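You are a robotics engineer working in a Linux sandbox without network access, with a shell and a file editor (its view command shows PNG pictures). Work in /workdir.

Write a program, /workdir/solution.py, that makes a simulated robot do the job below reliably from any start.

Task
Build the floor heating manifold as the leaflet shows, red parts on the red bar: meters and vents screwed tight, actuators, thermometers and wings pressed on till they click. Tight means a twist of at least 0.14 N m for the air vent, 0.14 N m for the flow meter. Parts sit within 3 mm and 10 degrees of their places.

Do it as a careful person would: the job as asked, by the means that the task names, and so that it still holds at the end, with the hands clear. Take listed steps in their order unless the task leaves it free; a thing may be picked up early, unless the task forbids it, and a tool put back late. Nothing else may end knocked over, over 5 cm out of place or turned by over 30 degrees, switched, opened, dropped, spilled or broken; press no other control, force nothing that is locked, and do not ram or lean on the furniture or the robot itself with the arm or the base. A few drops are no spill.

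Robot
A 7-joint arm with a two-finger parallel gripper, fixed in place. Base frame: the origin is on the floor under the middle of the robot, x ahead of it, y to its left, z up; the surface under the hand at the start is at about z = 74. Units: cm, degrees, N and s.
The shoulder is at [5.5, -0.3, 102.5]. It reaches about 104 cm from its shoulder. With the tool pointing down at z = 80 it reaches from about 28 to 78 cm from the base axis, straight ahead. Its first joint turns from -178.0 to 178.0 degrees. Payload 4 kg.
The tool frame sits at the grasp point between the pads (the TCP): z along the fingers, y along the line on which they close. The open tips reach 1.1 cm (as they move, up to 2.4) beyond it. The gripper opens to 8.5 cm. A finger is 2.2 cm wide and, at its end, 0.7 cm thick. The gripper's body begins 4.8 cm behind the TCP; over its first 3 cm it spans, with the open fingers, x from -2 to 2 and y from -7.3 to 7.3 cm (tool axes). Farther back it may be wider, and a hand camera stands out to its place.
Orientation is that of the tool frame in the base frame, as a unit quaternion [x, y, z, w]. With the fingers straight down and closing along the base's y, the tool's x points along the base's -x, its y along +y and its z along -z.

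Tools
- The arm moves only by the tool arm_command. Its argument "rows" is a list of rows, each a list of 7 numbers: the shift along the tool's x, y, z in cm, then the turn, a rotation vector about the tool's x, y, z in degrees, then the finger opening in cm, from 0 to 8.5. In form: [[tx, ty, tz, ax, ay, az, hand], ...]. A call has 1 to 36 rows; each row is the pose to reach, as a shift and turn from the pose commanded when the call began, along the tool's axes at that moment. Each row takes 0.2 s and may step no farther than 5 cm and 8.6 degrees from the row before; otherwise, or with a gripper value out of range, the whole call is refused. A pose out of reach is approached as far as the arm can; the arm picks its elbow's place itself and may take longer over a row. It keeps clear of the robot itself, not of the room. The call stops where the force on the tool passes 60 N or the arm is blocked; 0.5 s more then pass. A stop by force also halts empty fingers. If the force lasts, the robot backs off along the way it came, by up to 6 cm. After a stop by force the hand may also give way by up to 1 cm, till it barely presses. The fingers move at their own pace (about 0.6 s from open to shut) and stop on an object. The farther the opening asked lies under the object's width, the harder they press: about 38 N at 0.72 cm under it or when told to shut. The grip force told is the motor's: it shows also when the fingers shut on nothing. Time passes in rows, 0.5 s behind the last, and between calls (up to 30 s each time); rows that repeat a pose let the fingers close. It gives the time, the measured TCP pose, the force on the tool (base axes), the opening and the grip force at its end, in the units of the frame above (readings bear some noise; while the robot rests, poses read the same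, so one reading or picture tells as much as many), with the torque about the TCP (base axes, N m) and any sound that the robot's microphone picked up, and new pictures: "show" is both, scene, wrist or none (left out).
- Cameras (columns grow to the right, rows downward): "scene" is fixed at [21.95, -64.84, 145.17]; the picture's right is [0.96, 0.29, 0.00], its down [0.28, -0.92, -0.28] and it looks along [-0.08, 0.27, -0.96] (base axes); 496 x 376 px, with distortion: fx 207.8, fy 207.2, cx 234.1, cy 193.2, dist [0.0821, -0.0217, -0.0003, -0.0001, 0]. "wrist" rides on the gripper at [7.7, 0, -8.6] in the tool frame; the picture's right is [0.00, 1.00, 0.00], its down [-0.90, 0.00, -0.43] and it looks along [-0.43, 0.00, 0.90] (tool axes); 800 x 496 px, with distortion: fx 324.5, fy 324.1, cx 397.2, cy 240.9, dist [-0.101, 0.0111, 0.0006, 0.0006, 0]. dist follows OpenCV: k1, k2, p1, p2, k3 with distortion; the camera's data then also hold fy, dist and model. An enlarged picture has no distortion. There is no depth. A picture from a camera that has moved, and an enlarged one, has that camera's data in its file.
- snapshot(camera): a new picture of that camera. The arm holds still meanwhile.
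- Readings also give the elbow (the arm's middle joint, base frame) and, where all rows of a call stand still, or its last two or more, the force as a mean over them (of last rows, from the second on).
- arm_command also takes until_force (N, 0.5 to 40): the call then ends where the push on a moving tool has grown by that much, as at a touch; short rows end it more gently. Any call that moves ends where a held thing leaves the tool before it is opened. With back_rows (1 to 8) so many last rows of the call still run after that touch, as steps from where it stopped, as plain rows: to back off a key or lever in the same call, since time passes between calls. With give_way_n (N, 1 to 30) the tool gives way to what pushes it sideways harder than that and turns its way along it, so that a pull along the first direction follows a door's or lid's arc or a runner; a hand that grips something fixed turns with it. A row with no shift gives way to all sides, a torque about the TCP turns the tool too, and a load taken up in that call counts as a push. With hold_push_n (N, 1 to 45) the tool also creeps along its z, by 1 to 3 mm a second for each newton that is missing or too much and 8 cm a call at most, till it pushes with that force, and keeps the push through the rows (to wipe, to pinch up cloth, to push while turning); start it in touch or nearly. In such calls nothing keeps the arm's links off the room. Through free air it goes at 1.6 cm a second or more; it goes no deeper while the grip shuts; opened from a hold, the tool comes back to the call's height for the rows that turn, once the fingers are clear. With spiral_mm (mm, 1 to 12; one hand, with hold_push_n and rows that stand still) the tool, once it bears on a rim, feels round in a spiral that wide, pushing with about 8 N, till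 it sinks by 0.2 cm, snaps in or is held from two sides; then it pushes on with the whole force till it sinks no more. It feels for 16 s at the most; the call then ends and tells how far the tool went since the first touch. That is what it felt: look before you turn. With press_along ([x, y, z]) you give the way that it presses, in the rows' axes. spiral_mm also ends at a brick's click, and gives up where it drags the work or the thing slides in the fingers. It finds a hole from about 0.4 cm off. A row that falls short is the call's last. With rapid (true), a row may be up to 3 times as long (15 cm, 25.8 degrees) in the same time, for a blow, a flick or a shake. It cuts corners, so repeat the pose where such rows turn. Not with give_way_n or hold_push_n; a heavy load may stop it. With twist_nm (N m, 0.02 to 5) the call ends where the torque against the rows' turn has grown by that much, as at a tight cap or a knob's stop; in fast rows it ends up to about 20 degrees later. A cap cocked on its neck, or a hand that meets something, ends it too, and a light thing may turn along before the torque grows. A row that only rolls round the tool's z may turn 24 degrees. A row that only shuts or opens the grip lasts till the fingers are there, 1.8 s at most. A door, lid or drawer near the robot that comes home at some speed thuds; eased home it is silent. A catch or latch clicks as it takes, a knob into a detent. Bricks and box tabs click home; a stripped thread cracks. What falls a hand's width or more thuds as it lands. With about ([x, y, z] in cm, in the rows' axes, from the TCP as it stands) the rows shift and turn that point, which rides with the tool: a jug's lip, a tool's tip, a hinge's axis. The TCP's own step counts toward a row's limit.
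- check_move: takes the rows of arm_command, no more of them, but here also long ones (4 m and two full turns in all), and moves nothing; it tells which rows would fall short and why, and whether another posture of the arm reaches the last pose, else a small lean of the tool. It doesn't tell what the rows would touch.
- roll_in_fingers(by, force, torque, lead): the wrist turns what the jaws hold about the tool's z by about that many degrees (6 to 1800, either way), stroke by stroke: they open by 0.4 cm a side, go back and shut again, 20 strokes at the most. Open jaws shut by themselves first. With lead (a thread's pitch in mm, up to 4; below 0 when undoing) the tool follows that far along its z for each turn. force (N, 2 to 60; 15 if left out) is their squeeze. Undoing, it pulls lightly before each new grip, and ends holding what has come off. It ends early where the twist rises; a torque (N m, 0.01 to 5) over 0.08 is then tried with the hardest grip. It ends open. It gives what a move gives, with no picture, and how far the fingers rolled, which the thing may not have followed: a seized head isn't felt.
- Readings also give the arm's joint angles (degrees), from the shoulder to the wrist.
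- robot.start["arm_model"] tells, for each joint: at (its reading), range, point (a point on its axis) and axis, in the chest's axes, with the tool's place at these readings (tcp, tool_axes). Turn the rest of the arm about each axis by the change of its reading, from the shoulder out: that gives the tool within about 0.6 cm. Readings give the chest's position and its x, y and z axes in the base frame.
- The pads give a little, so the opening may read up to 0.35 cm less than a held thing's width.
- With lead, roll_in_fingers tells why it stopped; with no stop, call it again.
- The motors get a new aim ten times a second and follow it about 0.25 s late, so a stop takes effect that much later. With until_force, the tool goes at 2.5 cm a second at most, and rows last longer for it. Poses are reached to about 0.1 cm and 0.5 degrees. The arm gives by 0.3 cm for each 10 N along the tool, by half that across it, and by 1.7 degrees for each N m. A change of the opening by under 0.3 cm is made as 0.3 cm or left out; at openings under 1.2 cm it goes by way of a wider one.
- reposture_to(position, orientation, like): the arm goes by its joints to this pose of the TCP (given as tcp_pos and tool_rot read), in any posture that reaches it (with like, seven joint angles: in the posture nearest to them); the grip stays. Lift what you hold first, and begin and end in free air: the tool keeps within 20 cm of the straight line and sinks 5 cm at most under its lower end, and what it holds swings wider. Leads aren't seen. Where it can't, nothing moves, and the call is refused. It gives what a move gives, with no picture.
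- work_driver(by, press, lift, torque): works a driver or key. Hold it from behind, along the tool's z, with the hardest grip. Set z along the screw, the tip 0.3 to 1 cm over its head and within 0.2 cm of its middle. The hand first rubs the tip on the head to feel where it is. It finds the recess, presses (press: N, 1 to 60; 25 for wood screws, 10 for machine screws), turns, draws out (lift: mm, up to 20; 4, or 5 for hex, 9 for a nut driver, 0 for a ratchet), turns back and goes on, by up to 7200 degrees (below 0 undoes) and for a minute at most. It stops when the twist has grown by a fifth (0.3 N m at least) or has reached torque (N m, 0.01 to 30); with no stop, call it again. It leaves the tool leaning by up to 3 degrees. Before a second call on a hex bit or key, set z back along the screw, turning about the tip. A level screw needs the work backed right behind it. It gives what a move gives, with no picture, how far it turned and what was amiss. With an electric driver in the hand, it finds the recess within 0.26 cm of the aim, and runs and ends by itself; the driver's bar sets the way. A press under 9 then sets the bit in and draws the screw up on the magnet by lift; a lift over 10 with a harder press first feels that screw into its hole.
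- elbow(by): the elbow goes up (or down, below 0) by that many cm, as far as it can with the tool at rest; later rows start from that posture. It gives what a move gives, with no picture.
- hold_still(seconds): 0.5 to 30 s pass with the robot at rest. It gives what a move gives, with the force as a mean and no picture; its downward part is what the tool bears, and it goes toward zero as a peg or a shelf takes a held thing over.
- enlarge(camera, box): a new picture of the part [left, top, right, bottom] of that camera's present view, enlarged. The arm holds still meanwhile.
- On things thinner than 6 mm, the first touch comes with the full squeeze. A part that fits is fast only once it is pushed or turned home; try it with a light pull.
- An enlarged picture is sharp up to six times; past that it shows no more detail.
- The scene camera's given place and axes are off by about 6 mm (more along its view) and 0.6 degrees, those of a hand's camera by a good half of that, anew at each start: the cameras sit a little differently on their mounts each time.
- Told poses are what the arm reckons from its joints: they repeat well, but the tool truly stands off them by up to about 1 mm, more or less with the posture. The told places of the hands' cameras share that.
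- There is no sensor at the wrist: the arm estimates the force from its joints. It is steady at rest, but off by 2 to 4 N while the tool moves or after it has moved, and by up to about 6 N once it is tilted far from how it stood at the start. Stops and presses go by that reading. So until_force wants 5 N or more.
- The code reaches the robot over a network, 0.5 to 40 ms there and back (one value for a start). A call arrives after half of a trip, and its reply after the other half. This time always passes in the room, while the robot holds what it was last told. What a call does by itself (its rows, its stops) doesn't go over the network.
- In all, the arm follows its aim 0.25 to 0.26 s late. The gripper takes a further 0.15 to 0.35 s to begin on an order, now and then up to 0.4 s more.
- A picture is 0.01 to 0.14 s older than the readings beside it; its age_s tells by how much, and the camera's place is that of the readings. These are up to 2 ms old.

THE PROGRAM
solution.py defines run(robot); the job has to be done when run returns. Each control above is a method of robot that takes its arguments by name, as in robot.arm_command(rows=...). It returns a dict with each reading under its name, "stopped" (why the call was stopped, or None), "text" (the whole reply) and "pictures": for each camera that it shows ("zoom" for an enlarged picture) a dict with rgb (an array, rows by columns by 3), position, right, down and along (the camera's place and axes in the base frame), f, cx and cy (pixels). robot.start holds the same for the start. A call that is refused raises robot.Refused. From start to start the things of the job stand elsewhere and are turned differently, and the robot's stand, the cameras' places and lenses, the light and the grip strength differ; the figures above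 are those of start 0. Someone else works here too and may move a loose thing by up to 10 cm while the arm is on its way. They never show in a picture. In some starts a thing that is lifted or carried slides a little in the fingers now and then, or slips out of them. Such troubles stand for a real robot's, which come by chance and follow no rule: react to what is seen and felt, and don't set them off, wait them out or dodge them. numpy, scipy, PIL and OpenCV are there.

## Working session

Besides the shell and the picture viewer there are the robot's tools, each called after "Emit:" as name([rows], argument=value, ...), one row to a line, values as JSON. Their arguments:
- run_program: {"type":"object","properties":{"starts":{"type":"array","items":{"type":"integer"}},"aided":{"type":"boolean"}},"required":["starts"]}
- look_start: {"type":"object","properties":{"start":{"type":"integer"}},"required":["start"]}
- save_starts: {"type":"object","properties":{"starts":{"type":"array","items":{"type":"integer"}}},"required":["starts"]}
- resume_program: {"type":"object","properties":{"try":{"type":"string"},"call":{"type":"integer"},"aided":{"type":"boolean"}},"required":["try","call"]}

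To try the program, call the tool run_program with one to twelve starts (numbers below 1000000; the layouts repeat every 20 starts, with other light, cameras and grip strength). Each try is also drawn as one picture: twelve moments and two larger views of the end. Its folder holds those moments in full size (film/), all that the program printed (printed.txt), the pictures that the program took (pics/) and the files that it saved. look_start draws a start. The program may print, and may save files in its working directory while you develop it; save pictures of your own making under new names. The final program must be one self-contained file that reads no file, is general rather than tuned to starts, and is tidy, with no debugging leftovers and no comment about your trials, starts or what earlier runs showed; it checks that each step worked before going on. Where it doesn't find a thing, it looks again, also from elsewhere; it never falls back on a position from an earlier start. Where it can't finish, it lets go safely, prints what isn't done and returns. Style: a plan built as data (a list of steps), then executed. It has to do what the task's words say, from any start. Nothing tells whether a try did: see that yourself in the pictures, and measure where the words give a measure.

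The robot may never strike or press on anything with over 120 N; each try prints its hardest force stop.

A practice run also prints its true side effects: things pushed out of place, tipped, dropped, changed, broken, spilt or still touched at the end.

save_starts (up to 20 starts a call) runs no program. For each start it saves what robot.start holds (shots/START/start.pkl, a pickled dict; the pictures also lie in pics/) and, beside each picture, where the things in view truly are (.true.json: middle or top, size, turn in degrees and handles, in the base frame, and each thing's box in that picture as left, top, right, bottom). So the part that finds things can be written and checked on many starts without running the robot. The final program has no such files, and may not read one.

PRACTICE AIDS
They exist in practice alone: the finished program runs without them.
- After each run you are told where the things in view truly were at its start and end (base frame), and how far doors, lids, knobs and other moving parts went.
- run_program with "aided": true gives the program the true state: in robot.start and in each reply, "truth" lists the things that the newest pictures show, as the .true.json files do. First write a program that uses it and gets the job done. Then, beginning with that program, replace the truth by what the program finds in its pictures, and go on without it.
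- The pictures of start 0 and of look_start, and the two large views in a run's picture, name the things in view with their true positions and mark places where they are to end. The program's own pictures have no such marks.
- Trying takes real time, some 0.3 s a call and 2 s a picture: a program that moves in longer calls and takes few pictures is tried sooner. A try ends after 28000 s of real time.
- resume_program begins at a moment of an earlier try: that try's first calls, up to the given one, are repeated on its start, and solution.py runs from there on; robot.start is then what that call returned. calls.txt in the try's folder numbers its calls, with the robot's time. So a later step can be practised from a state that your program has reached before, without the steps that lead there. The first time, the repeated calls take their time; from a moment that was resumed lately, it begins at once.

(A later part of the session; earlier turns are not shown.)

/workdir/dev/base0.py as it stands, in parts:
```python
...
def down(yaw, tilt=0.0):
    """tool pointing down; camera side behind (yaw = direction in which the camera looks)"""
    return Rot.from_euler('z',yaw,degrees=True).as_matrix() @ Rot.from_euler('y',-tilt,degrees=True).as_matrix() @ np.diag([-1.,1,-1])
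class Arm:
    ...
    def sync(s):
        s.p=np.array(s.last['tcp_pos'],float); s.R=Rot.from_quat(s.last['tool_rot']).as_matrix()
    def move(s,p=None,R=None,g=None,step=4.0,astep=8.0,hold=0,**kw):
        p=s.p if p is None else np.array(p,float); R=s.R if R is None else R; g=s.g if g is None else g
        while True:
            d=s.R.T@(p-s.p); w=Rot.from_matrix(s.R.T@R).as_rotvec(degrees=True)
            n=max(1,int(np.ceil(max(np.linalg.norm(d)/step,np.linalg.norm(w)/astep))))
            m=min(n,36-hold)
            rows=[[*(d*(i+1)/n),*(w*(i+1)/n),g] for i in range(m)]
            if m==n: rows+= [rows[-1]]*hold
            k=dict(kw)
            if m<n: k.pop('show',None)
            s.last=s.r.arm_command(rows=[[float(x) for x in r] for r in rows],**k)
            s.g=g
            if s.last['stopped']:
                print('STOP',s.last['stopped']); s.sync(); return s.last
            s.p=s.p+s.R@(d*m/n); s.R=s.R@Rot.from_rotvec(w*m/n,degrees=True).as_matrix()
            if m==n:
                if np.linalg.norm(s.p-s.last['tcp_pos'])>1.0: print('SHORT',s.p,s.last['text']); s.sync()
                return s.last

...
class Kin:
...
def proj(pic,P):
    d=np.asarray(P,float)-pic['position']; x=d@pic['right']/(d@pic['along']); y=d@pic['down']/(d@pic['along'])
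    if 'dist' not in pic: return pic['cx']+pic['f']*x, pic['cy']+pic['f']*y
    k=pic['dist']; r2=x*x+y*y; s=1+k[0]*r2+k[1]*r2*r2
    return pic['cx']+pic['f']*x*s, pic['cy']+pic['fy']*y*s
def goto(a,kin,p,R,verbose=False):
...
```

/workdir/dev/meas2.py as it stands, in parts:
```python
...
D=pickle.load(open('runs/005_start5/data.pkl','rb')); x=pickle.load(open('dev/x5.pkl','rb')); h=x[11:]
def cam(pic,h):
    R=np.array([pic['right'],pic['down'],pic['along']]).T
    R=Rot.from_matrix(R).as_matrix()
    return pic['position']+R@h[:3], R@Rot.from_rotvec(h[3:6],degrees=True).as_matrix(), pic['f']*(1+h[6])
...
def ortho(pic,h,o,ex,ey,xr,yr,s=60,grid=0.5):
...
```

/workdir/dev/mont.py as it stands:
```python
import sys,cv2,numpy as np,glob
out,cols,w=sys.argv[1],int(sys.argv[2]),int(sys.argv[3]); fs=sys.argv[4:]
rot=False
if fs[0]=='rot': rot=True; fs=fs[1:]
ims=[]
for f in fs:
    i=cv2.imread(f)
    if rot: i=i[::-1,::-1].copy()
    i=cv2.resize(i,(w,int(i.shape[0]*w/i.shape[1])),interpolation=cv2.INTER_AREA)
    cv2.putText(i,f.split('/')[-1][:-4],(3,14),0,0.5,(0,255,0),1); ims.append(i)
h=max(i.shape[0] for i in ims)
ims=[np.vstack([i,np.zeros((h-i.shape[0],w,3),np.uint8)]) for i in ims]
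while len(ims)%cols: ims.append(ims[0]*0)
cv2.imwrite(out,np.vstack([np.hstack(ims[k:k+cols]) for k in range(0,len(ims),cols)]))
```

View /workdir/v/a.png

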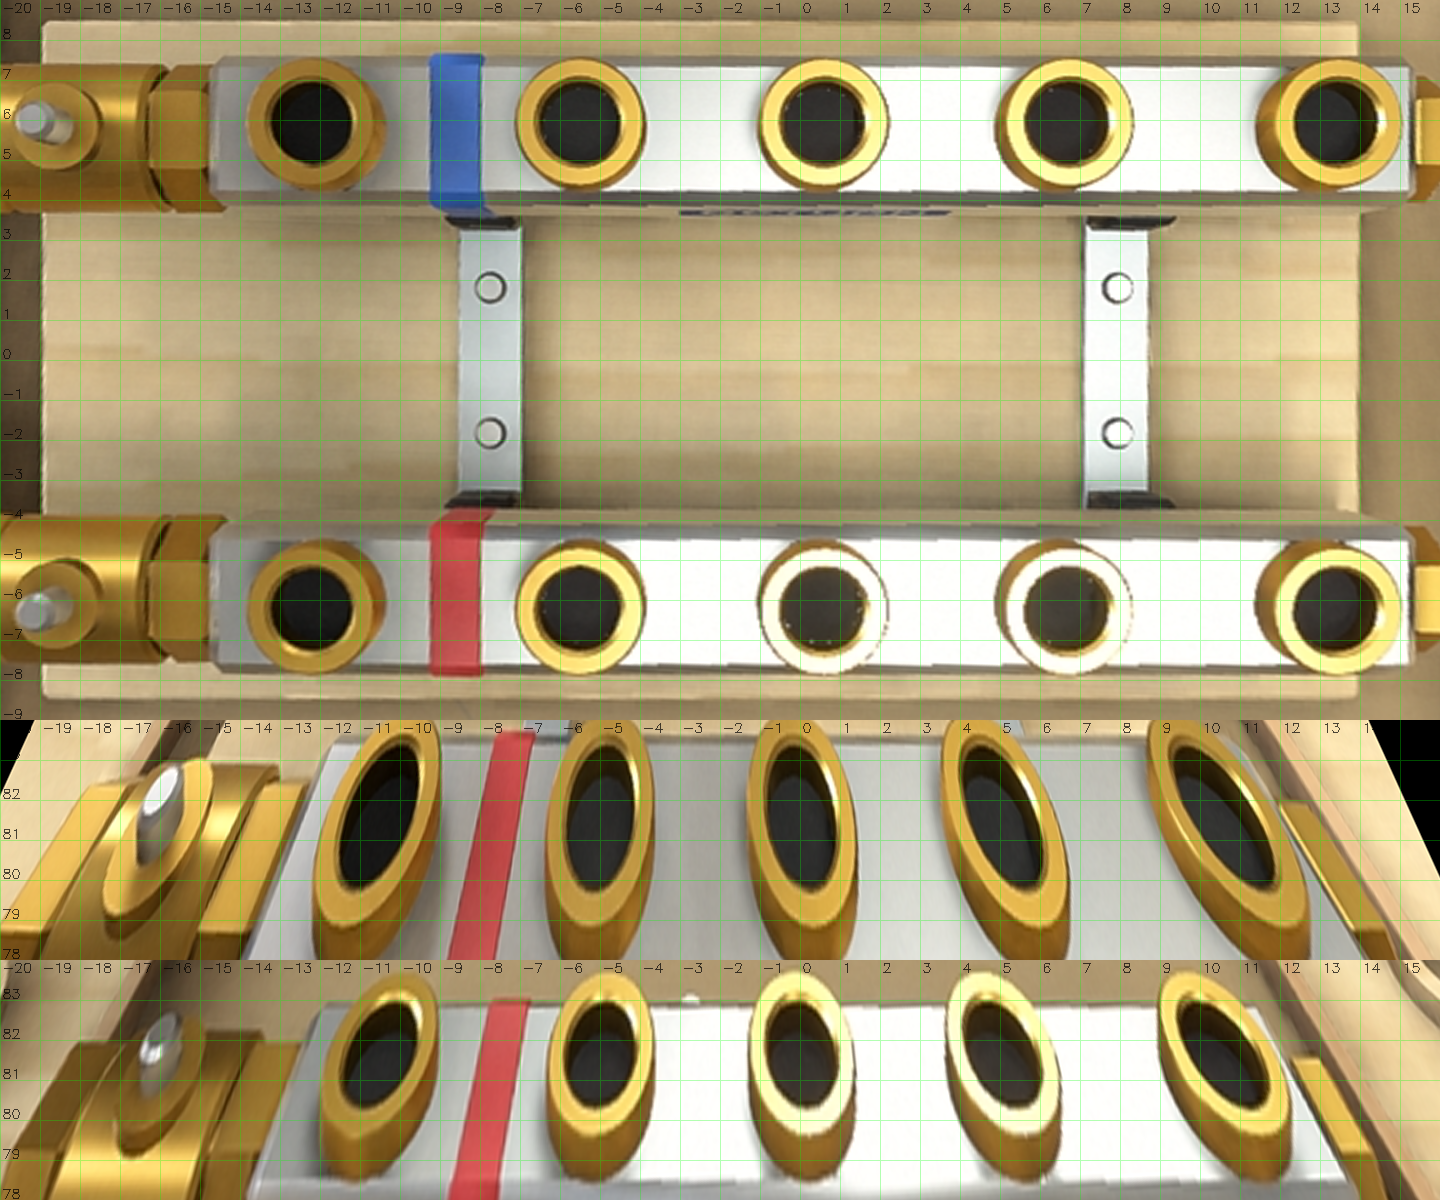

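```bash
cd /workdir; cat > dev/meas3.py <<'EOF'
from meas2 import *
V=[d for d in D['data'] if d['tag'][0]!='man']
out=[]
ez=np.array([0,0,1.])
for i in (1,3,5,6,8,10):
    v=V[i]; t=v['tag'][3]; o=np.array(t['centre']); o[2]=74.6
    c,R,f=cam(v['pic'],h); e=np.cross(ez,c-o); e/=np.linalg.norm(e)
    print(i,v['tag'][:3],t['centre'],np.degrees(np.arctan2(c[2]-76,np.hypot(*(c-o)[:2]))).round())
    out.append(ortho(v['pic'],h,o,e,ez,(-2.6,2.6),(-1,7),75)[:600,:390])
v=V[12]; t=v['tag'][3]; print(v['tag'][:3]); o=np.array(t['centre']); 
for yaw in (t['yaw']-90,):
    u=np.array([np.cos(np.radians(yaw)),np.sin(np.radians(yaw)),0]); c,R,f=cam(v['pic'],h); e=np.cross(u,c-o); e/=np.linalg.norm(e)
    out.append(ortho(v['pic'],h,o-2.8*u,e,u,(-2.6,2.6),(-1,7),75)[:600,:390])
out.append(out[0]*0)
cv2.imwrite('v/a.png',np.vstack([np.hstack(out[:4]),np.hstack(out[4:])]))
EOF
PYTHONPATH=dev python3 dev/meas3.py
```

```text
Traceback (most recent call last):
  File "/workdir/dev/meas3.py", line 1, in <module>
    from meas2 import *
  File "/workdir/dev/meas2.py", line 1, in <module>
    import pickle,numpy as np,cv2,sys
ModuleNotFoundError: No module named 'cv2'
```

View /workdir/v/a.png

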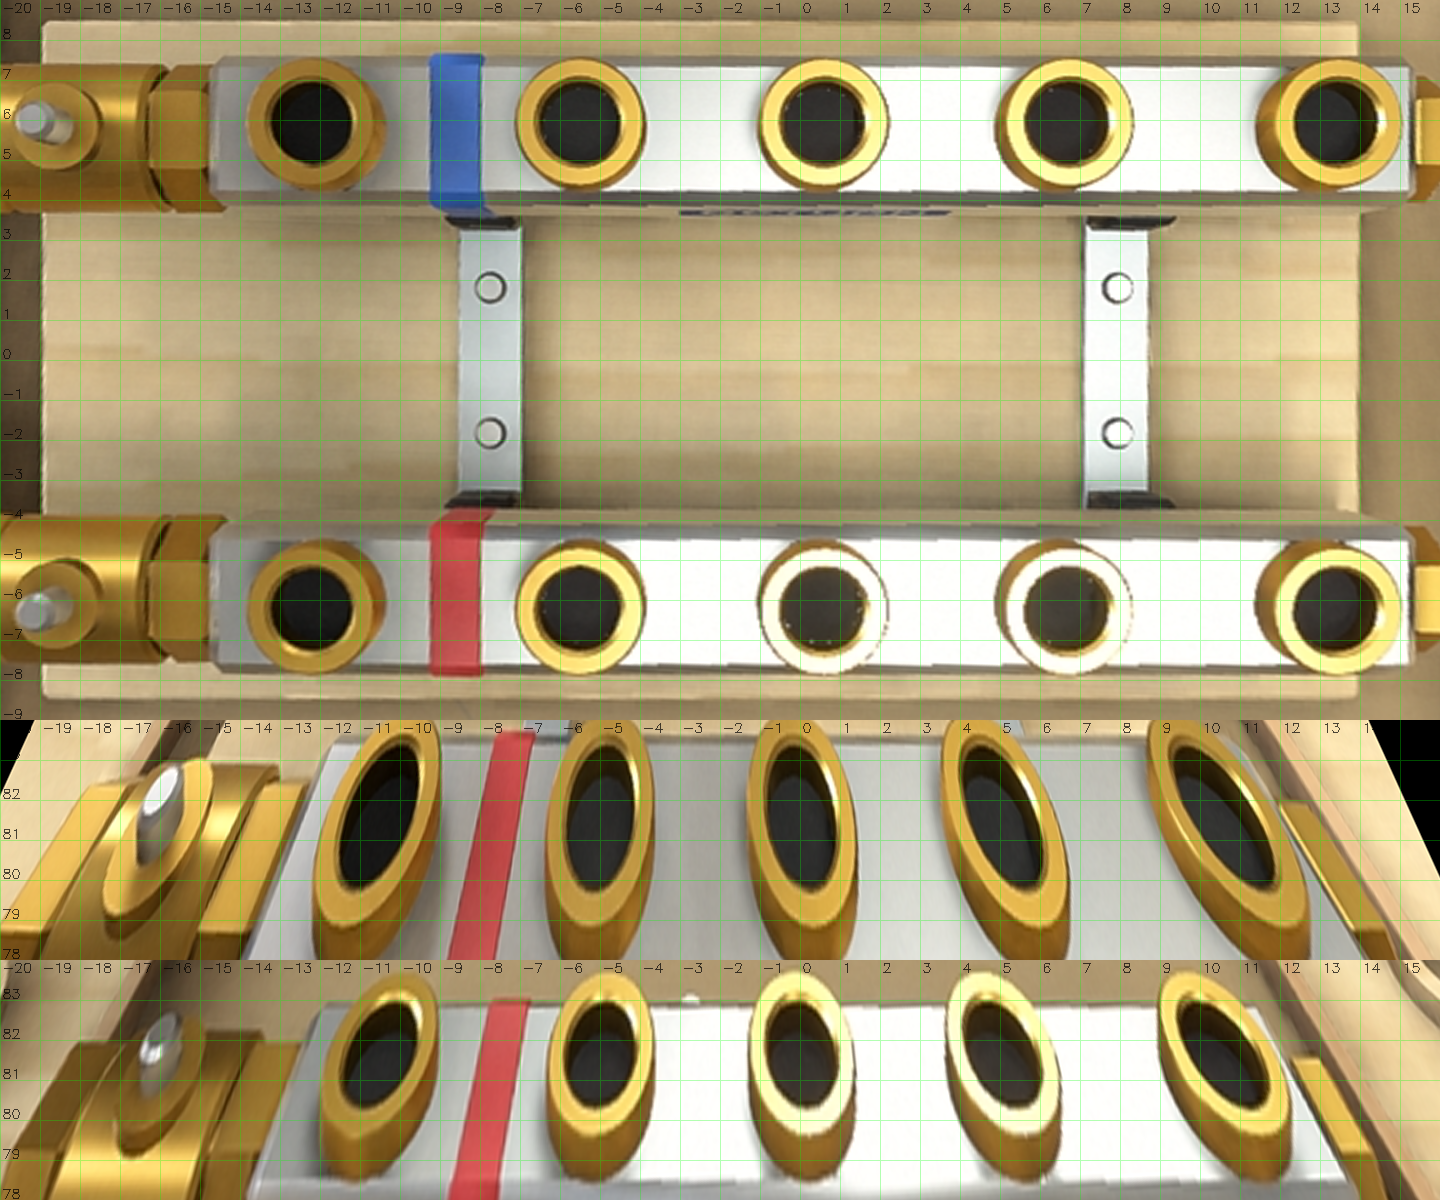

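```bash
cd /workdir; python3 dev/meas3.py && cp v/a.png v/c.png
```

```text
1 ('flow meter', np.float64(112.89986652846557), 35) [58.0, 24.5, 77.7] 39.0
3 ('air vent', np.float64(224.42418240675502), 35) [39.4, -40.2, 77.4] 39.0
5 ('valve actuator', np.float64(240.73613540145897), 35) [58.0, -32.5, 77.4] 38.0
6 ('valve insert', np.float64(177.99391330496059), 45) [50.3, -45.3, 76.0] 46.0
8 ('pipe thermometer', np.float64(118.61045966596521), 35) [39.6, 21.6, 76.0] 35.0
10 ('locking ring', np.float64(112.27332212034986), 35) [45.9, 18.8, 75.2] 34.0
('valve actuator', np.float64(171.6264684024443), 45)
```

View /workdir/v/c.png

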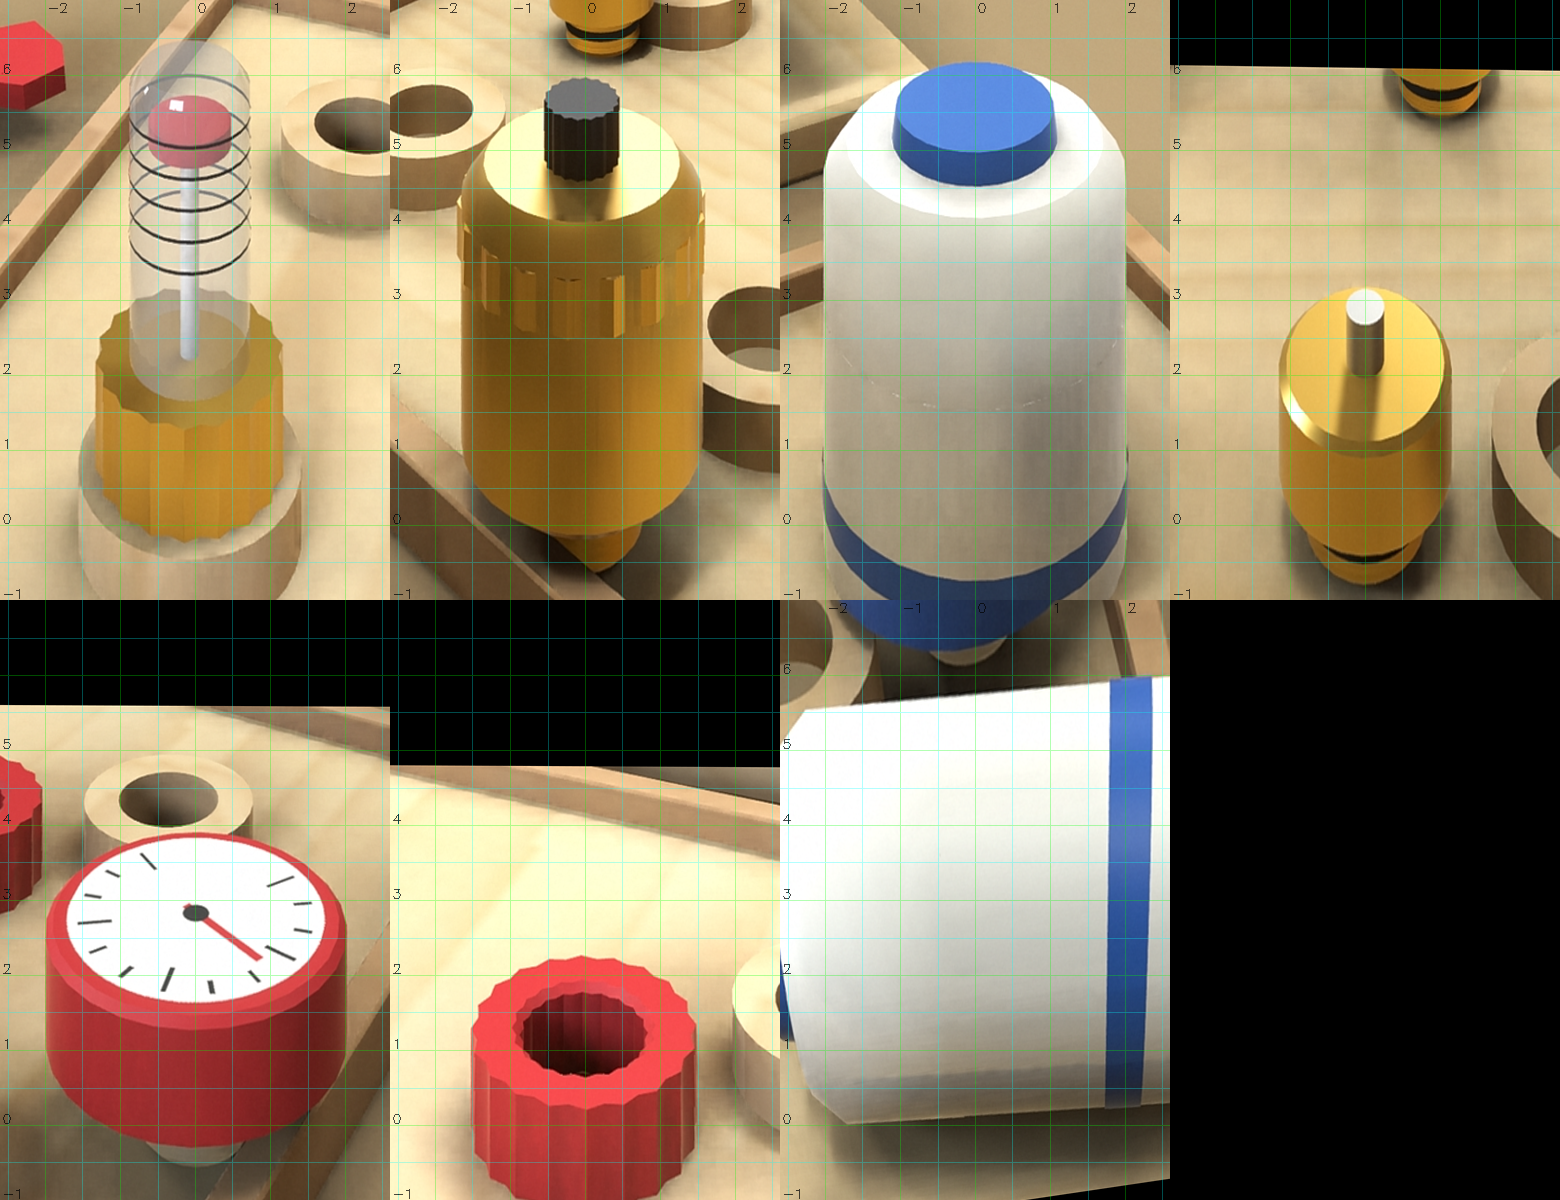

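```bash
cd /workdir; cat >> dev/base0.py <<'EOF'
def ext(g): return 1.1+np.sqrt(5.75**2-(3.7-(8.5-g)/2)**2)-4.4
def brief(tag,r):
    keep=[l for l in r['text'].split('\n') if not l.startswith(('joint','elbow','chest','tool_rot'))]
    print(tag,'|',' '.join(keep).replace('finger_','').replace('grasp_','').replace('ft_',''),'|',r['stopped'] or '')
def zoomat(robot,a,P,half=3.0):
    R=a.R; c=a.p+R@[7.7,0,-8.6]; pic=dict(position=c,right=R@[0,1,0],down=R@[-.9026,0,-.4305],along=R@[-.4305,0,.9026],cx=397,cy=241,f=324.5,fy=324.1,dist=[-.101,.011])
    u,v=proj(pic,P); w=max(67,half*324/np.linalg.norm(np.array(P)-c)*1.6); h=w*0.62
    u=np.clip(u,w,800-w); v=np.clip(v,h,496-h)
    return robot.enlarge(camera='wrist',box=[int(u-w),int(v-h),int(u+w),int(v+h)])['pictures']['zoom']
MY=np.radians(-88.264); EX=np.array([np.cos(MY),np.sin(MY),0]); EY=np.array([-np.sin(MY),np.cos(MY),0])
def port(x,y): return np.array([53.32,-9.76,81.8])+x*EX+y*EY
def pick(robot,a,kin,xy,z0,dia,tipz,yaw,tilt=0):
    R=down(yaw,tilt); p=np.array([xy[0],xy[1],z0+tipz])-R[:,2]*ext(dia)
    a.move([a.p[0],a.p[1],96]); goto(a,kin,np.array([p[0],p[1],92]),R); a.move(g=dia+1.2,hold=3)
    a.move(p+[0,0,2]); a.move(p,step=1); brief('grip',a.move(g=0)); a.move([p[0],p[1],94])
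    return p-np.array([xy[0],xy[1],z0])
def carry(robot,a,kin,P,off,yaw,above=1.5):
    R=down(yaw); goto(a,kin,np.array([P[0],P[1],94]),R); a.move(P+off+[0,0,above],hold=1)
EOF
cat dev/base0.py > solution.py; cat >> solution.py <<'EOF'
def run(robot):
    a=Arm(robot); kin=Kin(robot.start)
    off=pick(robot,a,kin,(58,24.5),74.6,2.5,1.1,200)
    P=port(0,-5); carry(robot,a,kin,P,off,92); zoomat(robot,a,P+[0,0,2],4)
    print('off',off); brief('above',a.last)
    brief('down',a.move(P+off-[0,0,1.2],step=0.2,until_force=6)); a.sync(); zoomat(robot,a,P+[0,0,2],4)
    for i in range(12):
        rows=[[0,0,0,0,0,10*(k+1),0] for k in range(6)]
        r=robot.arm_command(rows=rows,hold_push_n=5,twist_nm=0.2); a.last=r; a.sync(); brief('turn%d j7=%s'%(i,r['joint angles'][6]),r)
        if r['stopped'] or abs(r['joint angles'][6])>110: break
    r=robot.roll_in_fingers(by=720,force=20,torque=0.2,lead=1.5); a.last=r; a.sync(); brief('roll j7=%s'%r['joint angles'][6],r); a.g=3.5
    zoomat(robot,a,P+[0,0,2],4)
    r=robot.roll_in_fingers(by=720,force=20,torque=0.2,lead=1.5); a.last=r; a.sync(); brief('roll j7=%s'%r['joint angles'][6],r); a.g=3.5
    a.move(a.p+[0,0,8]); zoomat(robot,a,P+[0,0,2],4)
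EOF
```

```text
(no output)
```

Emit:
run_program(starts=[5], aided=true)

```text
start 5: the program ran to its end; ended at 148 s after 18 calls; force stops 0; side effects: none; picture: runs/006_start5/film.png
truly, at the start (base frame, cm): heating manifold middle [53.2, -7.3, 78.1], turned -88.0 degrees; locking ring middle [54.9, 30.9, 75.2], turned -92.0 degrees; valve insert middle [48.4, -31.9, 76.1], turned 54.0 degrees; locking ring middle [45.9, 18.8, 75.2], turned 96.0 degrees; valve insert middle [50.3, -45.3, 76.0], turned 99.0 degrees; valve insert middle [57.9, -46.9, 76.0], turned -18.0 degrees; locking ring middle [50.6, 29.6, 75.2], turned -93.0 degrees; air vent middle [42.2, 30.2, 76.2], turned -78.0 degrees; flow meter middle [64.9, 34.6, 75.6], turned -3.0 degrees; pipe thermometer middle [39.6, 21.6, 76.0], turned 14.0 degrees; air vent middle [39.4, -40.2, 77.4], turned -142.0 degrees; pipe thermometer middle [51.1, -51.4, 76.0], turned 64.0 degrees; valve actuator middle [44.7, -50.3, 76.6], turned 77.0 degrees; valve wing middle [67.4, -44.7, 74.9], turned 114.0 degrees; valve actuator middle [58.0, -32.5, 77.4], turned -90.0 degrees; flow meter middle [58.0, 24.5, 77.7], turned -90.0 degrees
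truly, at the end (base frame, cm): heating manifold middle [53.2, -7.3, 78.1], turned -88.0 degrees; locking ring middle [54.9, 30.9, 75.2], turned -92.0 degrees; locking ring middle [45.9, 18.8, 75.2], turned 96.0 degrees; locking ring middle [50.6, 29.6, 75.2], turned -93.0 degrees; air vent middle [42.4, 29.9, 76.2], turned -51.0 degrees; flow meter middle [64.9, 34.6, 75.6], turned 2.0 degrees; pipe thermometer middle [39.6, 21.6, 76.0], turned 14.0 degrees; air vent middle [39.4, -40.2, 77.4], turned -142.0 degrees; pipe thermometer middle [51.1, -51.4, 76.0], turned 64.0 degrees; valve actuator middle [44.7, -50.3, 76.6], turned 77.0 degrees; valve actuator middle [58.0, -32.5, 77.4], turned -90.0 degrees; flow meter middle [48.3, -10.0, 84.0], turned 169.0 degrees; valve wing middle [66.6, 17.9, 74.9], turned -127.0 degrees; flow meter middle [55.1, 35.4, 75.8], turned -76.0 degrees; return parts board middle [50.5, -40.5, 74.8], turned -90.0 degrees; manifold leaflet middle [83.5, 3.2, 87.3], turned -99.0 degrees
grip | time_s: 12.8 tcp_pos: [57.96, 24.54, 78.13] force: [1.2, -1.3, 1.6] mean force: [1.15, -1.29, 1.16] torque: [0.15, 0.12, 0.0] gap: 2.48 force: 42.1 | 
off [0.         0.         3.50723225]
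above | time_s: 19.6 tcp_pos: [48.34, -9.9, 86.8] force: [0.5, -0.2, 0.8] torque: [-0.08, 0.09, 0.17] gap: 2.48 force: 41.9 | 
STOP stopped in row 11: the force on the tool changed by as much as was asked; the commanded pose now lies on the row's line, as far along as the tool got
down | time_s: 22.4 tcp_pos: [48.31, -9.93, 84.97] force: [1.2, -0.4, 0.1] torque: [0.04, 0.14, 0.08] gap: 2.48 force: 41.6 stopped in row 11: the force on the tool changed by as much as was asked; the commanded pose now lies on the row's line, as far along as the tool got | stopped in row 11: the force on the tool changed by as much as was asked; the commanded pose now lies on the row's line, as far along as the tool got
turn0 j7=-120.6 | time_s: 24.5 tcp_pos: [48.36, -9.97, 84.95] force: [0.2, -0.6, 5.5] torque: [-0.1, -0.03, 0.07] gap: 2.48 force: 42.2 | 
roll j7=-107.4 | time_s: 82.7 tcp_pos: [48.3, -9.99, 84.67] force: [-0.3, 0.1, 0.3] mean force: [-0.48, 0.03, 0.13] torque: [0.0, 0.02, 0.0] gap: 3.74 force: 0.0 fingers rolled: 720.0 strokes: 5 | 
roll j7=-51.1 | time_s: 146.7 tcp_pos: [48.27, -10.02, 84.49] force: [-0.1, -0.1, 0.5] mean force: [-0.08, -0.08, 0.46] torque: [-0.07, 0.0, 0.14] gap: 3.74 force: 0.1 fingers rolled: 632.0 strokes: 6 stopped: the twist at the wrist rose to the torque asked for | the twist at the wrist rose to the torque asked for
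```

```bash
cd /workdir; P=runs/006_start5/pics; ls -la --time-style=full-iso runs/006_start5 | awk '{print $7,$9}'; ls -la --time-style=full-iso solution.py;  python3 dev/mont.py v/a.png 4 480 $(ls $P/*zoom.png); cat runs/006_start5/calls.txt | tr '\n' ';'
```

```text
 
14:48:57.717577753 .
14:46:59.229572755 ..
00:00:00.000000000 calls.txt
14:48:57.705577753 film
00:00:00.000000000 film.png
14:48:47.545493008 pics
14:48:46.477577279 printed.txt
14:46:59.235274198 solution.py
-rw-r--r-- 1 agent agent 7362 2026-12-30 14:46:47.752366145 +0000 solution.py
1 1.1 s arm_command;2 7.7 s reposture_to;3 9.7 s arm_command;4 10.8 s arm_command;5 11.7 s arm_command;6 12.8 s arm_command;7 14.3 s arm_command;8 18.5 s reposture_to;9 19.6 s arm_command;10 19.6 s enlarge;11 22.4 s arm_command;12 22.4 s enlarge;13 24.5 s arm_command;14 82.7 s roll_in_fingers;15 82.7 s enlarge;16 146.7 s roll_in_fingers;17 147.6 s arm_command;18 147.6 s enlarge;
```

View /workdir/v/a.png

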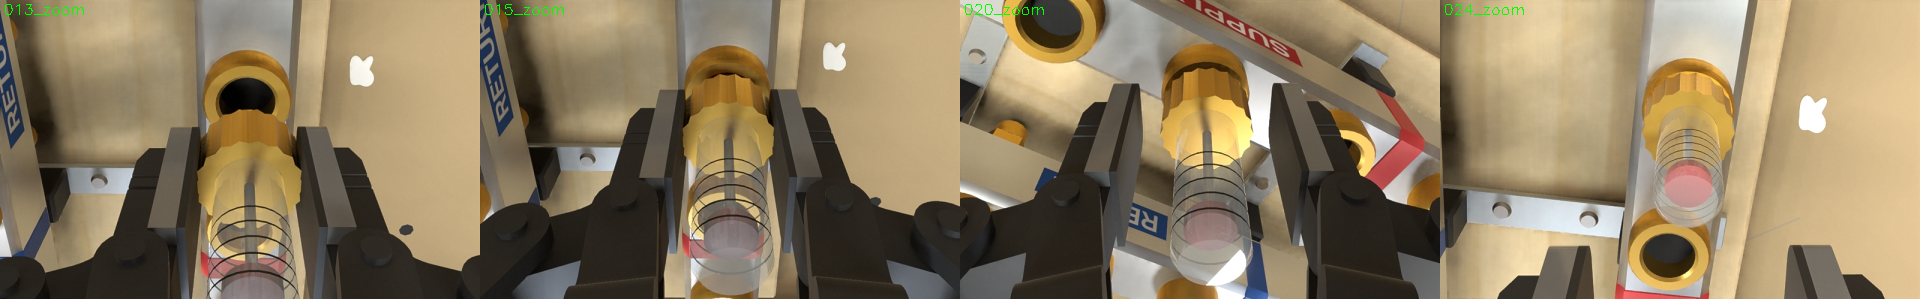

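```bash
cd /workdir; cat >> dev/base0.py <<'EOF'
def brief(tag,r):
    extra=[l for l in r['text'].split('\n') if not l.startswith(('joint','elbow','chest','tool_rot','time_s','tcp_pos','ft_','finger_gap','grasp_force','mean'))]
    print(tag,r['time_s'],r['tcp_pos'],'F',r['ft_force'],'T',r['ft_torque'],'g',r['finger_gap'],r['grasp_force'],'j7',r['joint angles'][6],'|',' '.join(extra)[:170])
def spin(robot,a,deg,g,rate=23,**kw):
    n=int(np.ceil(abs(deg)/rate)); r=robot.arm_command(rows=[[0,0,0,0,0,deg*(k+1)/n,g] for k in range(n)],**kw); a.last=r; a.sync(); a.g=g; return r
EOF
sed -i "s/print('STOP',s.last\['stopped'\]); s.sync()/s.sync()/" dev/base0.py
cat dev/base0.py > solution.py; cat >> solution.py <<'EOF'
def screw(robot,a,dia,n):
    for i in range(n):
        a.move(g=dia+0.8); j=a.last['joint angles'][6]
        r=spin(robot,a,-(j+150),dia+0.8); a.move(g=0)
        r=spin(robot,a,300,0,hold_push_n=6,twist_nm=0.1); brief('stroke',r)
        if r['stopped']: break
def run(robot):
    a=Arm(robot); kin=Kin(robot.start)
    off=pick(robot,a,kin,(58,24.5),74.6,2.5,1.2,200)
    P=port(0,-5); carry(robot,a,kin,P,off,92)
    brief('down',a.move(P+off-[0,0,1.2],step=0.2,until_force=6)); a.sync()
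    screw(robot,a,2.5,6)
    a.move(g=3.3); spin(robot,a,-a.last['joint angles'][6]-100,3.3); a.move(g=0); brief('base',robot.hold_still(seconds=0.5))
    for i in range(12): brief('t%d'%i,spin(robot,a,8,0,rate=4))
    a.move(g=3.5); a.move(a.p+[0,0,8]); zoomat(robot,a,P+[0,0,2],4)
    for name,xy,dia,tip,P,h,F in (('ring',(45.9,18.8),3.0,0.2,port(0,-5),5.5,5),('insert',(50.3,-45.3),2.3,1.0,port(0,5),0,5),('act',(58,-32.5),4.0,3.0,port(0,5),1.6,40),('therm',(39.6,21.6),4.0,1.4,port(-10.5,-5),0,40)):
        off=pick(robot,a,kin,xy,74.6,dia,tip,170); carry(robot,a,kin,P+[0,0,h],off,92,0.8); zoomat(robot,a,P+[0,0,2+h],4)
        r=a.move(P+off-[0,0,1.2],step=0.3,until_force=6); brief(name+' touch, bottom %.2f'%(r['tcp_pos'][2]-off[2]),r)
        for k in range(10 if F>10 else 2):
            r=a.move(a.p-[0,0,0.15],hold=1); brief(' push %.2f'%(r['tcp_pos'][2]-off[2]),r)
            if r['ft_force'][2]>F: break
        a.sync(); a.move(g=dia+1); a.move(a.p+[0,0,8]); zoomat(robot,a,P+[0,0,2],4)
    r=a.move([55,0,100],down(180,10),show='both')
    print([t for t in r['truth'] if t['name'].split()[-1] not in ('ring','meter','vent','insert','actuator','thermometer','wing')])
EOF
```

```text
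(no output)
```

Emit:
run_program(starts=[5], aided=true)

```text
start 5: the program ran to its end; ended at 169 s after 114 calls; force stops 0; side effects: none; picture: runs/007_start5/film.png
truly, at the start (base frame, cm): heating manifold middle [53.2, -7.3, 78.1], turned -88.0 degrees; locking ring middle [54.9, 30.9, 75.2], turned -92.0 degrees; valve insert middle [48.4, -31.9, 76.1], turned 54.0 degrees; locking ring middle [45.9, 18.8, 75.2], turned 96.0 degrees; valve insert middle [50.3, -45.3, 76.0], turned 99.0 degrees; valve insert middle [57.9, -46.9, 76.0], turned -18.0 degrees; locking ring middle [50.6, 29.6, 75.2], turned -93.0 degrees; air vent middle [42.2, 30.2, 76.2], turned -78.0 degrees; flow meter middle [64.9, 34.6, 75.6], turned -3.0 degrees; pipe thermometer middle [39.6, 21.6, 76.0], turned 14.0 degrees; air vent middle [39.4, -40.2, 77.4], turned -142.0 degrees; pipe thermometer middle [51.1, -51.4, 76.0], turned 64.0 degrees; valve actuator middle [44.7, -50.3, 76.6], turned 77.0 degrees; valve wing middle [67.4, -44.7, 74.9], turned 114.0 degrees; valve actuator middle [58.0, -32.5, 77.4], turned -90.0 degrees; flow meter middle [58.0, 24.5, 77.7], turned -90.0 degrees
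truly, at the end (base frame, cm): heating manifold middle [52.3, -7.7, 78.1], turned -89.0 degrees; locking ring middle [55.2, 31.6, 75.2], turned -92.0 degrees; valve insert middle [48.4, -31.9, 76.1], turned 54.0 degrees; locking ring middle [51.6, -9.3, 75.8], turned -157.0 degrees; valve insert middle [57.9, -46.9, 76.0], turned -18.0 degrees; locking ring middle [50.9, 30.3, 75.2], turned -93.0 degrees; air vent middle [42.7, 30.6, 76.2], turned -52.0 degrees; flow meter middle [65.1, 35.2, 75.6], turned 26.0 degrees; pipe thermometer middle [40.2, 21.3, 76.5], turned 1.0 degrees; air vent middle [39.4, -40.2, 77.4], turned -142.0 degrees; pipe thermometer middle [51.1, -51.4, 76.0], turned 64.0 degrees; valve actuator middle [44.4, -50.2, 76.6], turned 166.0 degrees; valve actuator middle [65.8, -7.7, 76.0], turned -81.0 degrees; flow meter middle [47.3, -10.3, 84.5], turned -16.0 degrees; valve wing middle [66.6, 17.9, 74.9], turned -127.0 degrees; valve actuator middle [59.9, -39.1, 76.6], turned 157.0 degrees

elbow: [29.9, -4.38, 136.8]
joints allow a turn about the tool's z of: [140.0, -290.0]
chest position: [-0.0, 0.01, 102.48]
chest axes: [[1.0, 0.0, 0.0], [0.0, 1.0, 0.0], [0.0, 0.0, 1.0]]
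grip 146.6 [39.65, 21.61, 78.41] F [-1.3, -1.0, 4.2] T [0.19, -0.14, 0.11] g 3.18 41.6 j7 -42.1 | 
therm touch, bottom 80.54 153.7 [48.03, 0.58, 84.2] F [0.5, -0.3, 0.3] T [0.02, 0.09, 0.0] g 0.0 33.2 j7 -86.9 | 
 push 80.53 154.6 [48.07, 0.58, 84.19] F [0.4, -0.3, 1.9] T [0.01, -0.06, 0.06] g 0.0 33.1 j7 -86.9 | 
 push 80.53 155.6 [48.07, 0.58, 84.19] F [0.0, -0.9, 5.5] T [-0.16, 0.12, 0.18] g 0.0 32.2 j7 -87.5 | 
 push 80.53 156.6 [48.07, 0.58, 84.19] F [0.1, 0.2, 9.2] T [-0.04, 0.06, 0.15] g 0.0 31.9 j7 -87.4 | 
 push 80.53 157.5 [48.07, 0.58, 84.19] F [-0.4, 0.3, 11.4] T [-0.05, 0.07, 0.15] g 0.0 32.0 j7 -87.4 | 
 push 80.53 158.4 [48.07, 0.58, 84.19] F [-2.8, -0.8, 16.1] T [-0.06, 0.12, 0.16] g 0.0 31.6 j7 -87.5 | 
 push 80.53 159.3 [48.07, 0.58, 84.19] F [-2.4, 0.2, 17.6] T [-0.04, 0.1, 0.14] g 0.0 32.1 j7 -87.4 | 
 push 80.53 160.2 [48.07, 0.58, 84.19] F [-4.6, -1.0, 22.3] T [-0.03, 0.14, 0.18] g 0.0 31.7 j7 -87.4 | 
SHORT [48.00420494  0.58370934 83.0641711 ] time_s: 161.2
tcp_pos: [48.07, 0.58, 84.19]
tool_rot: [0.719, -0.695, 0.001, -0.001]
ft_force: [-4.0, 0.1, 23.9]
ft_torque: [-0.03, 0.15, 0.16]
finger_gap: 0.0
grasp_force: 32.4
joint angles: [1.9, 30.4, 1.8, 108.4, -1.5, 41.0, -87.3]
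elbow: [27.31, 0.2, 138.82]
joints allow a turn about the tool's z of: [150.0, -330.0]
chest position: [-0.04, 0.01, 102.48]
chest axes: [[1.0, 0.0, 0.0005], [0.0, 1.0, 0.0], [-0.0005, 0.0, 1.0]]
 push 80.53 161.2 [48.07, 0.58, 84.19] F [-4.0, 0.1, 23.9] T [-0.03, 0.15, 0.16] g 0.0 32.4 j7 -87.3 | 
 push 80.53 162.1 [48.07, 0.58, 84.19] F [-6.3, -1.0, 28.5] T [-0.04, 0.2, 0.16] g 0.0 31.9 j7 -87.4 | 
 push 80.53 163.0 [48.07, 0.58, 84.19] F [-5.6, -0.1, 30.1] T [-0.02, 0.19, 0.17] g 0.0 31.7 j7 -87.3 | 
SHORT [48.07  0.58 92.19] time_s: 166.0
tcp_pos: [48.01, 0.55, 90.83]
tool_rot: [0.719, -0.695, 0.001, -0.003]
ft_force: [0.7, 0.0, 0.8]
ft_torque: [0.13, 0.16, 0.01]
finger_gap: 5.04
grasp_force: 0.0
joint angles: [2.4, 23.7, 2.6, 103.9, -1.5, 52.1, -87.2]
elbow: [22.99, 0.2, 141.0]
joints allow a turn about the tool's z of: [150.0, -330.0]
chest position: [0.01, 0.0, 102.49]
chest axes: [[1.0, 0.0, 0.0], [0.0, 1.0, 0.0], [0.0, 0.0, 1.0]]
[{'name': 'heating manifold', 'centre': [52.3, -7.7, 78.1], 'size': [33.0, 17.0, 8.2], 'yaw': -89.0, 'tilt': 0, 'foot_top_z': [74.0, 82.2]}]
```

```bash
cd /workdir; grep -v -E '^(tcp_pos|tool_rot|ft_|finger|grasp|joint|elbow|chest)' runs/007_start5/printed.txt | cut -c1-230 | head -48; P=runs/007_start5/pics; python3 dev/mont.py v/a.png 4 400 $(ls $P/*zoom.png | head -8)
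```

```text
grip 13.0 [58.02, 24.53, 78.27] F [0.5, -1.1, 1.4] T [0.01, -0.06, 0.1] g 2.48 41.7 j7 -6.0 | 
down 22.7 [48.3, -9.93, 85.12] F [0.9, -1.2, 0.6] T [0.11, 0.15, 0.1] g 2.48 41.3 j7 -73.3 | stopped in row 12: the force on the tool changed by as much as was asked; the commanded pose now lies on the row's line, as far along as 
stroke 31.9 [48.33, -9.98, 85.05] F [-0.3, -2.1, 1.9] T [0.15, 0.13, 0.14] g 2.48 42.1 j7 -170.4 | stopped in row 9: the torque grew by the amount asked; the commanded pose is now the measured one
base 38.5 [48.31, -9.96, 85.01] F [-1.1, -0.9, 1.5] T [-0.03, 0.28, 0.08] g 2.48 41.7 j7 -175.4 | 
t0 39.2 [48.31, -9.96, 85.01] F [3.4, -0.5, 1.4] T [0.16, 0.23, 0.1] g 2.48 42.0 j7 -175.5 | out of reach, approached as far as the arm can: row 1 (row 1: joint 6, 7 at its end (1 is at the shoulder); short by 0.1 cm and 3.0 degre
t1 39.9 [48.3, -9.97, 85.01] F [6.6, 1.2, 1.4] T [0.07, 0.48, 0.13] g 2.48 41.5 j7 -175.5 | out of reach, approached as far as the arm can: row 1 (row 1: joint 6, 7 at its end (1 is at the shoulder); short by 0.1 cm and 4.0 degree
t2 40.6 [48.3, -9.97, 85.01] F [6.7, 0.8, 1.7] T [0.12, 0.44, 0.12] g 2.48 42.0 j7 -175.6 | out of reach, approached as far as the arm can: row 1 (row 1: joint 6, 7 at its end (1 is at the shoulder); short by 0.1 cm and 4.0 degree
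t3 41.3 [48.3, -9.97, 85.01] F [7.6, 2.4, 1.7] T [0.11, 0.12, 0.12] g 2.48 41.6 j7 -175.7 | out of reach, approached as far as the arm can: row 1 (row 1: joint 6, 7 at its end (1 is at the shoulder); short by 0.1 cm and 4.0 degree
t4 42.1 [48.1, -10.02, 85.01] F [8.0, 2.5, 1.0] T [0.19, 0.21, 0.12] g 2.48 42.1 j7 -175.6 | out of reach, approached as far as the arm can: row 1 (row 1: joint 6, 7 at its end (1 is at the shoulder); short by 0.1 cm and 4.0 degre
t5 42.8 [48.05, -10.03, 85.0] F [8.5, 2.6, 1.3] T [0.14, 0.25, 0.1] g 2.48 41.6 j7 -175.6 | out of reach, approached as far as the arm can: row 1 (row 1: joint 6, 7 at its end (1 is at the shoulder); short by 0.1 cm and 4.0 degree
t6 43.5 [47.91, -10.08, 85.01] F [8.1, 4.0, 0.7] T [0.11, 0.23, 0.06] g 2.48 41.7 j7 -175.5 | out of reach, approached as far as the arm can: row 1 (row 1: joint 6, 7 at its end (1 is at the shoulder); short by 0.1 cm and 4.0 degr
t7 44.2 [47.85, -10.12, 85.01] F [8.5, 3.5, 0.7] T [0.15, 0.13, 0.02] g 2.48 41.8 j7 -175.6 | out of reach, approached as far as the arm can: row 1 (row 1: joint 6, 7 at its end (1 is at the shoulder); short by 0.1 cm and 4.0 degr
t8 44.9 [47.76, -10.15, 85.0] F [7.9, 3.6, 0.5] T [0.08, 0.09, 0.05] g 2.48 41.7 j7 -175.5 | out of reach, approached as far as the arm can: row 1 (row 1: joint 6, 7 at its end (1 is at the shoulder); short by 0.1 cm and 4.0 degre
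t9 45.7 [47.58, -10.23, 85.01] F [8.0, 2.8, 1.8] T [0.24, 0.32, 0.04] g 2.48 41.8 j7 -175.4 | out of reach, approached as far as the arm can: row 1 (row 1: joint 6, 7 at its end (1 is at the shoulder); short by 0.1 cm and 4.0 degr
t10 46.4 [47.46, -10.29, 84.99] F [7.3, 3.6, 0.5] T [0.05, 0.27, 0.06] g 2.48 42.3 j7 -175.5 | out of reach, approached as far as the arm can: row 1 (row 1: joint 6, 7 at its end (1 is at the shoulder); short by 0.1 cm and 4.0 deg
t11 47.1 [47.33, -10.34, 85.01] F [7.8, 4.2, -0.4] T [-0.05, 0.43, -0.03] g 2.48 42.3 j7 -175.6 | out of reach, approached as far as the arm can: row 1 (row 1: joint 6, 7 at its end (1 is at the shoulder); short by 0.1 cm and 4.0 
SHORT [ 47.33 -10.34  93.01] time_s: 49.7
out of reach, approached as far as the arm can: row 2 (row 2: joint 6, 7 at its end (1 is at the shoulder); short by 1.1 cm and 0.0 degrees)
SHORT [ 46.95 -10.59  96.  ] time_s: 50.5
out of reach, approached as far as the arm can: row 1 (row 1: joint 6, 7 at its end (1 is at the shoulder); short by 2.0 cm and 0.0 degrees)
grip 64.3 [46.1, 18.94, 77.88] F [0.1, -1.0, 16.5] T [0.02, 0.34, 0.08] g 2.83 42.3 j7 -34.7 | 
ring touch, bottom 88.23 70.6 [48.36, -9.94, 90.8] F [-0.1, -1.0, 1.6] T [0.07, 0.11, -0.02] g 2.83 42.0 j7 -72.8 | stopped in row 2: the force on the tool changed by as much as was asked; the commanded pose now lies on the row's 
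 push 88.23 71.5 [48.37, -9.94, 90.8] F [-0.1, -0.9, 3.6] T [0.06, 0.14, -0.02] g 2.83 42.1 j7 -72.8 | 
 push 88.23 72.4 [48.38, -9.94, 90.8] F [-0.9, -0.7, 7.6] T [0.09, 0.2, -0.03] g 2.83 41.8 j7 -72.8 | 
grip 86.9 [50.29, -45.29, 78.07] F [0.1, -1.0, 1.1] T [0.14, 0.08, 0.13] g 2.27 42.0 j7 35.6 | 
insert touch, bottom 81.83 97.3 [58.33, -9.58, 85.25] F [0.9, -0.6, 2.6] T [-0.05, 0.16, 0.18] g 2.27 42.2 j7 -76.4 | stopped in row 5: the force on the tool changed by as much as was asked; the commanded pose now lies on the row'
 push 81.83 98.3 [58.35, -9.58, 85.25] F [1.0, -0.6, 4.8] T [-0.03, 0.18, 0.19] g 2.27 41.8 j7 -76.4 | 
 push 81.83 99.2 [58.35, -9.58, 85.25] F [-0.3, -0.4, 8.2] T [-0.04, 0.18, 0.19] g 2.27 42.1 j7 -76.4 | 
grip 113.9 [57.98, -32.46, 79.87] F [0.3, -0.3, 1.5] T [0.0, 0.03, 0.11] g 3.92 41.8 j7 22.0 | 
act touch, bottom 81.80 124.7 [58.34, -9.62, 87.06] F [-0.2, -1.1, 2.3] T [0.05, 0.12, 0.12] g 3.92 41.7 j7 -76.1 | stopped in row 11: the force on the tool changed by as much as was asked; the commanded pose now lies on the row's
 push 81.79 125.6 [58.34, -9.61, 87.05] F [-0.2, -1.0, 4.2] T [0.02, 0.13, 0.12] g 3.92 41.7 j7 -76.1 | 
 push 81.79 126.6 [58.35, -9.61, 87.05] F [-0.7, -1.1, 7.4] T [0.01, 0.21, 0.11] g 3.92 41.5 j7 -76.1 | 
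 push 81.79 127.5 [58.37, -9.61, 87.05] F [-1.2, -0.7, 9.2] T [-0.02, 0.24, 0.1] g 3.92 41.3 j7 -76.1 | 
 push 81.79 128.4 [58.38, -9.6, 87.05] F [-1.5, -1.2, 12.7] T [0.14, 0.41, 0.14] g 3.92 41.8 j7 -76.3 | 
 push 81.79 129.3 [58.39, -9.6, 87.05] F [-2.4, 0.7, 13.2] T [-0.01, 0.23, 0.08] g 3.92 41.7 j7 -76.1 | 
 push 81.80 130.2 [58.39, -9.59, 87.06] F [-1.3, -0.9, 16.6] T [0.19, 0.32, 0.09] g 3.92 41.9 j7 -76.1 | 
SHORT [58.34 -9.62 86.01] time_s: 131.2
 push 81.80 131.2 [58.41, -9.59, 87.06] F [-0.8, -1.5, 16.5] T [0.27, 0.46, 0.07] g 3.92 41.5 j7 -76.1 | 
 push 81.79 132.1 [58.43, -9.58, 87.05] F [-2.0, -0.7, 20.7] T [0.24, 0.56, 0.07] g 3.92 41.2 j7 -76.1 | 
 push 81.79 133.0 [58.44, -9.57, 87.05] F [-1.9, -0.9, 22.0] T [0.28, 0.6, 0.17] g 3.92 41.9 j7 -76.2 | 
 push 81.79 133.9 [58.46, -9.57, 87.05] F [-3.0, 0.2, 26.3] T [0.29, 0.71, 0.15] g 3.92 41.9 j7 -76.3 | 
SHORT [58.46 -9.57 95.05] time_s: 137.1
grip 146.6 [39.65, 21.61, 78.41] F [-1.3, -1.0, 4.2] T [0.19, -0.14, 0.11] g 3.18 41.6 j7 -42.1 | 
therm touch, bottom 80.54 153.7 [48.03, 0.58, 84.2] F [0.5, -0.3, 0.3] T [0.02, 0.09, 0.0] g 0.0 33.2 j7 -86.9 | 
 push 80.53 154.6 [48.07, 0.58, 84.19] F [0.4, -0.3, 1.9] T [0.01, -0.06, 0.06] g 0.0 33.1 j7 -86.9 | 
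 push 80.53 155.6 [48.07, 0.58, 84.19] F [0.0, -0.9, 5.5] T [-0.16, 0.12, 0.18] g 0.0 32.2 j7 -87.5 | 
 push 80.53 156.6 [48.07, 0.58, 84.19] F [0.1, 0.2, 9.2] T [-0.04, 0.06, 0.15] g 0.0 31.9 j7 -87.4 | 
 push 80.53 157.5 [48.07, 0.58, 84.19] F [-0.4, 0.3, 11.4] T [-0.05, 0.07, 0.15] g 0.0 32.0 j7 -87.4 | 
```

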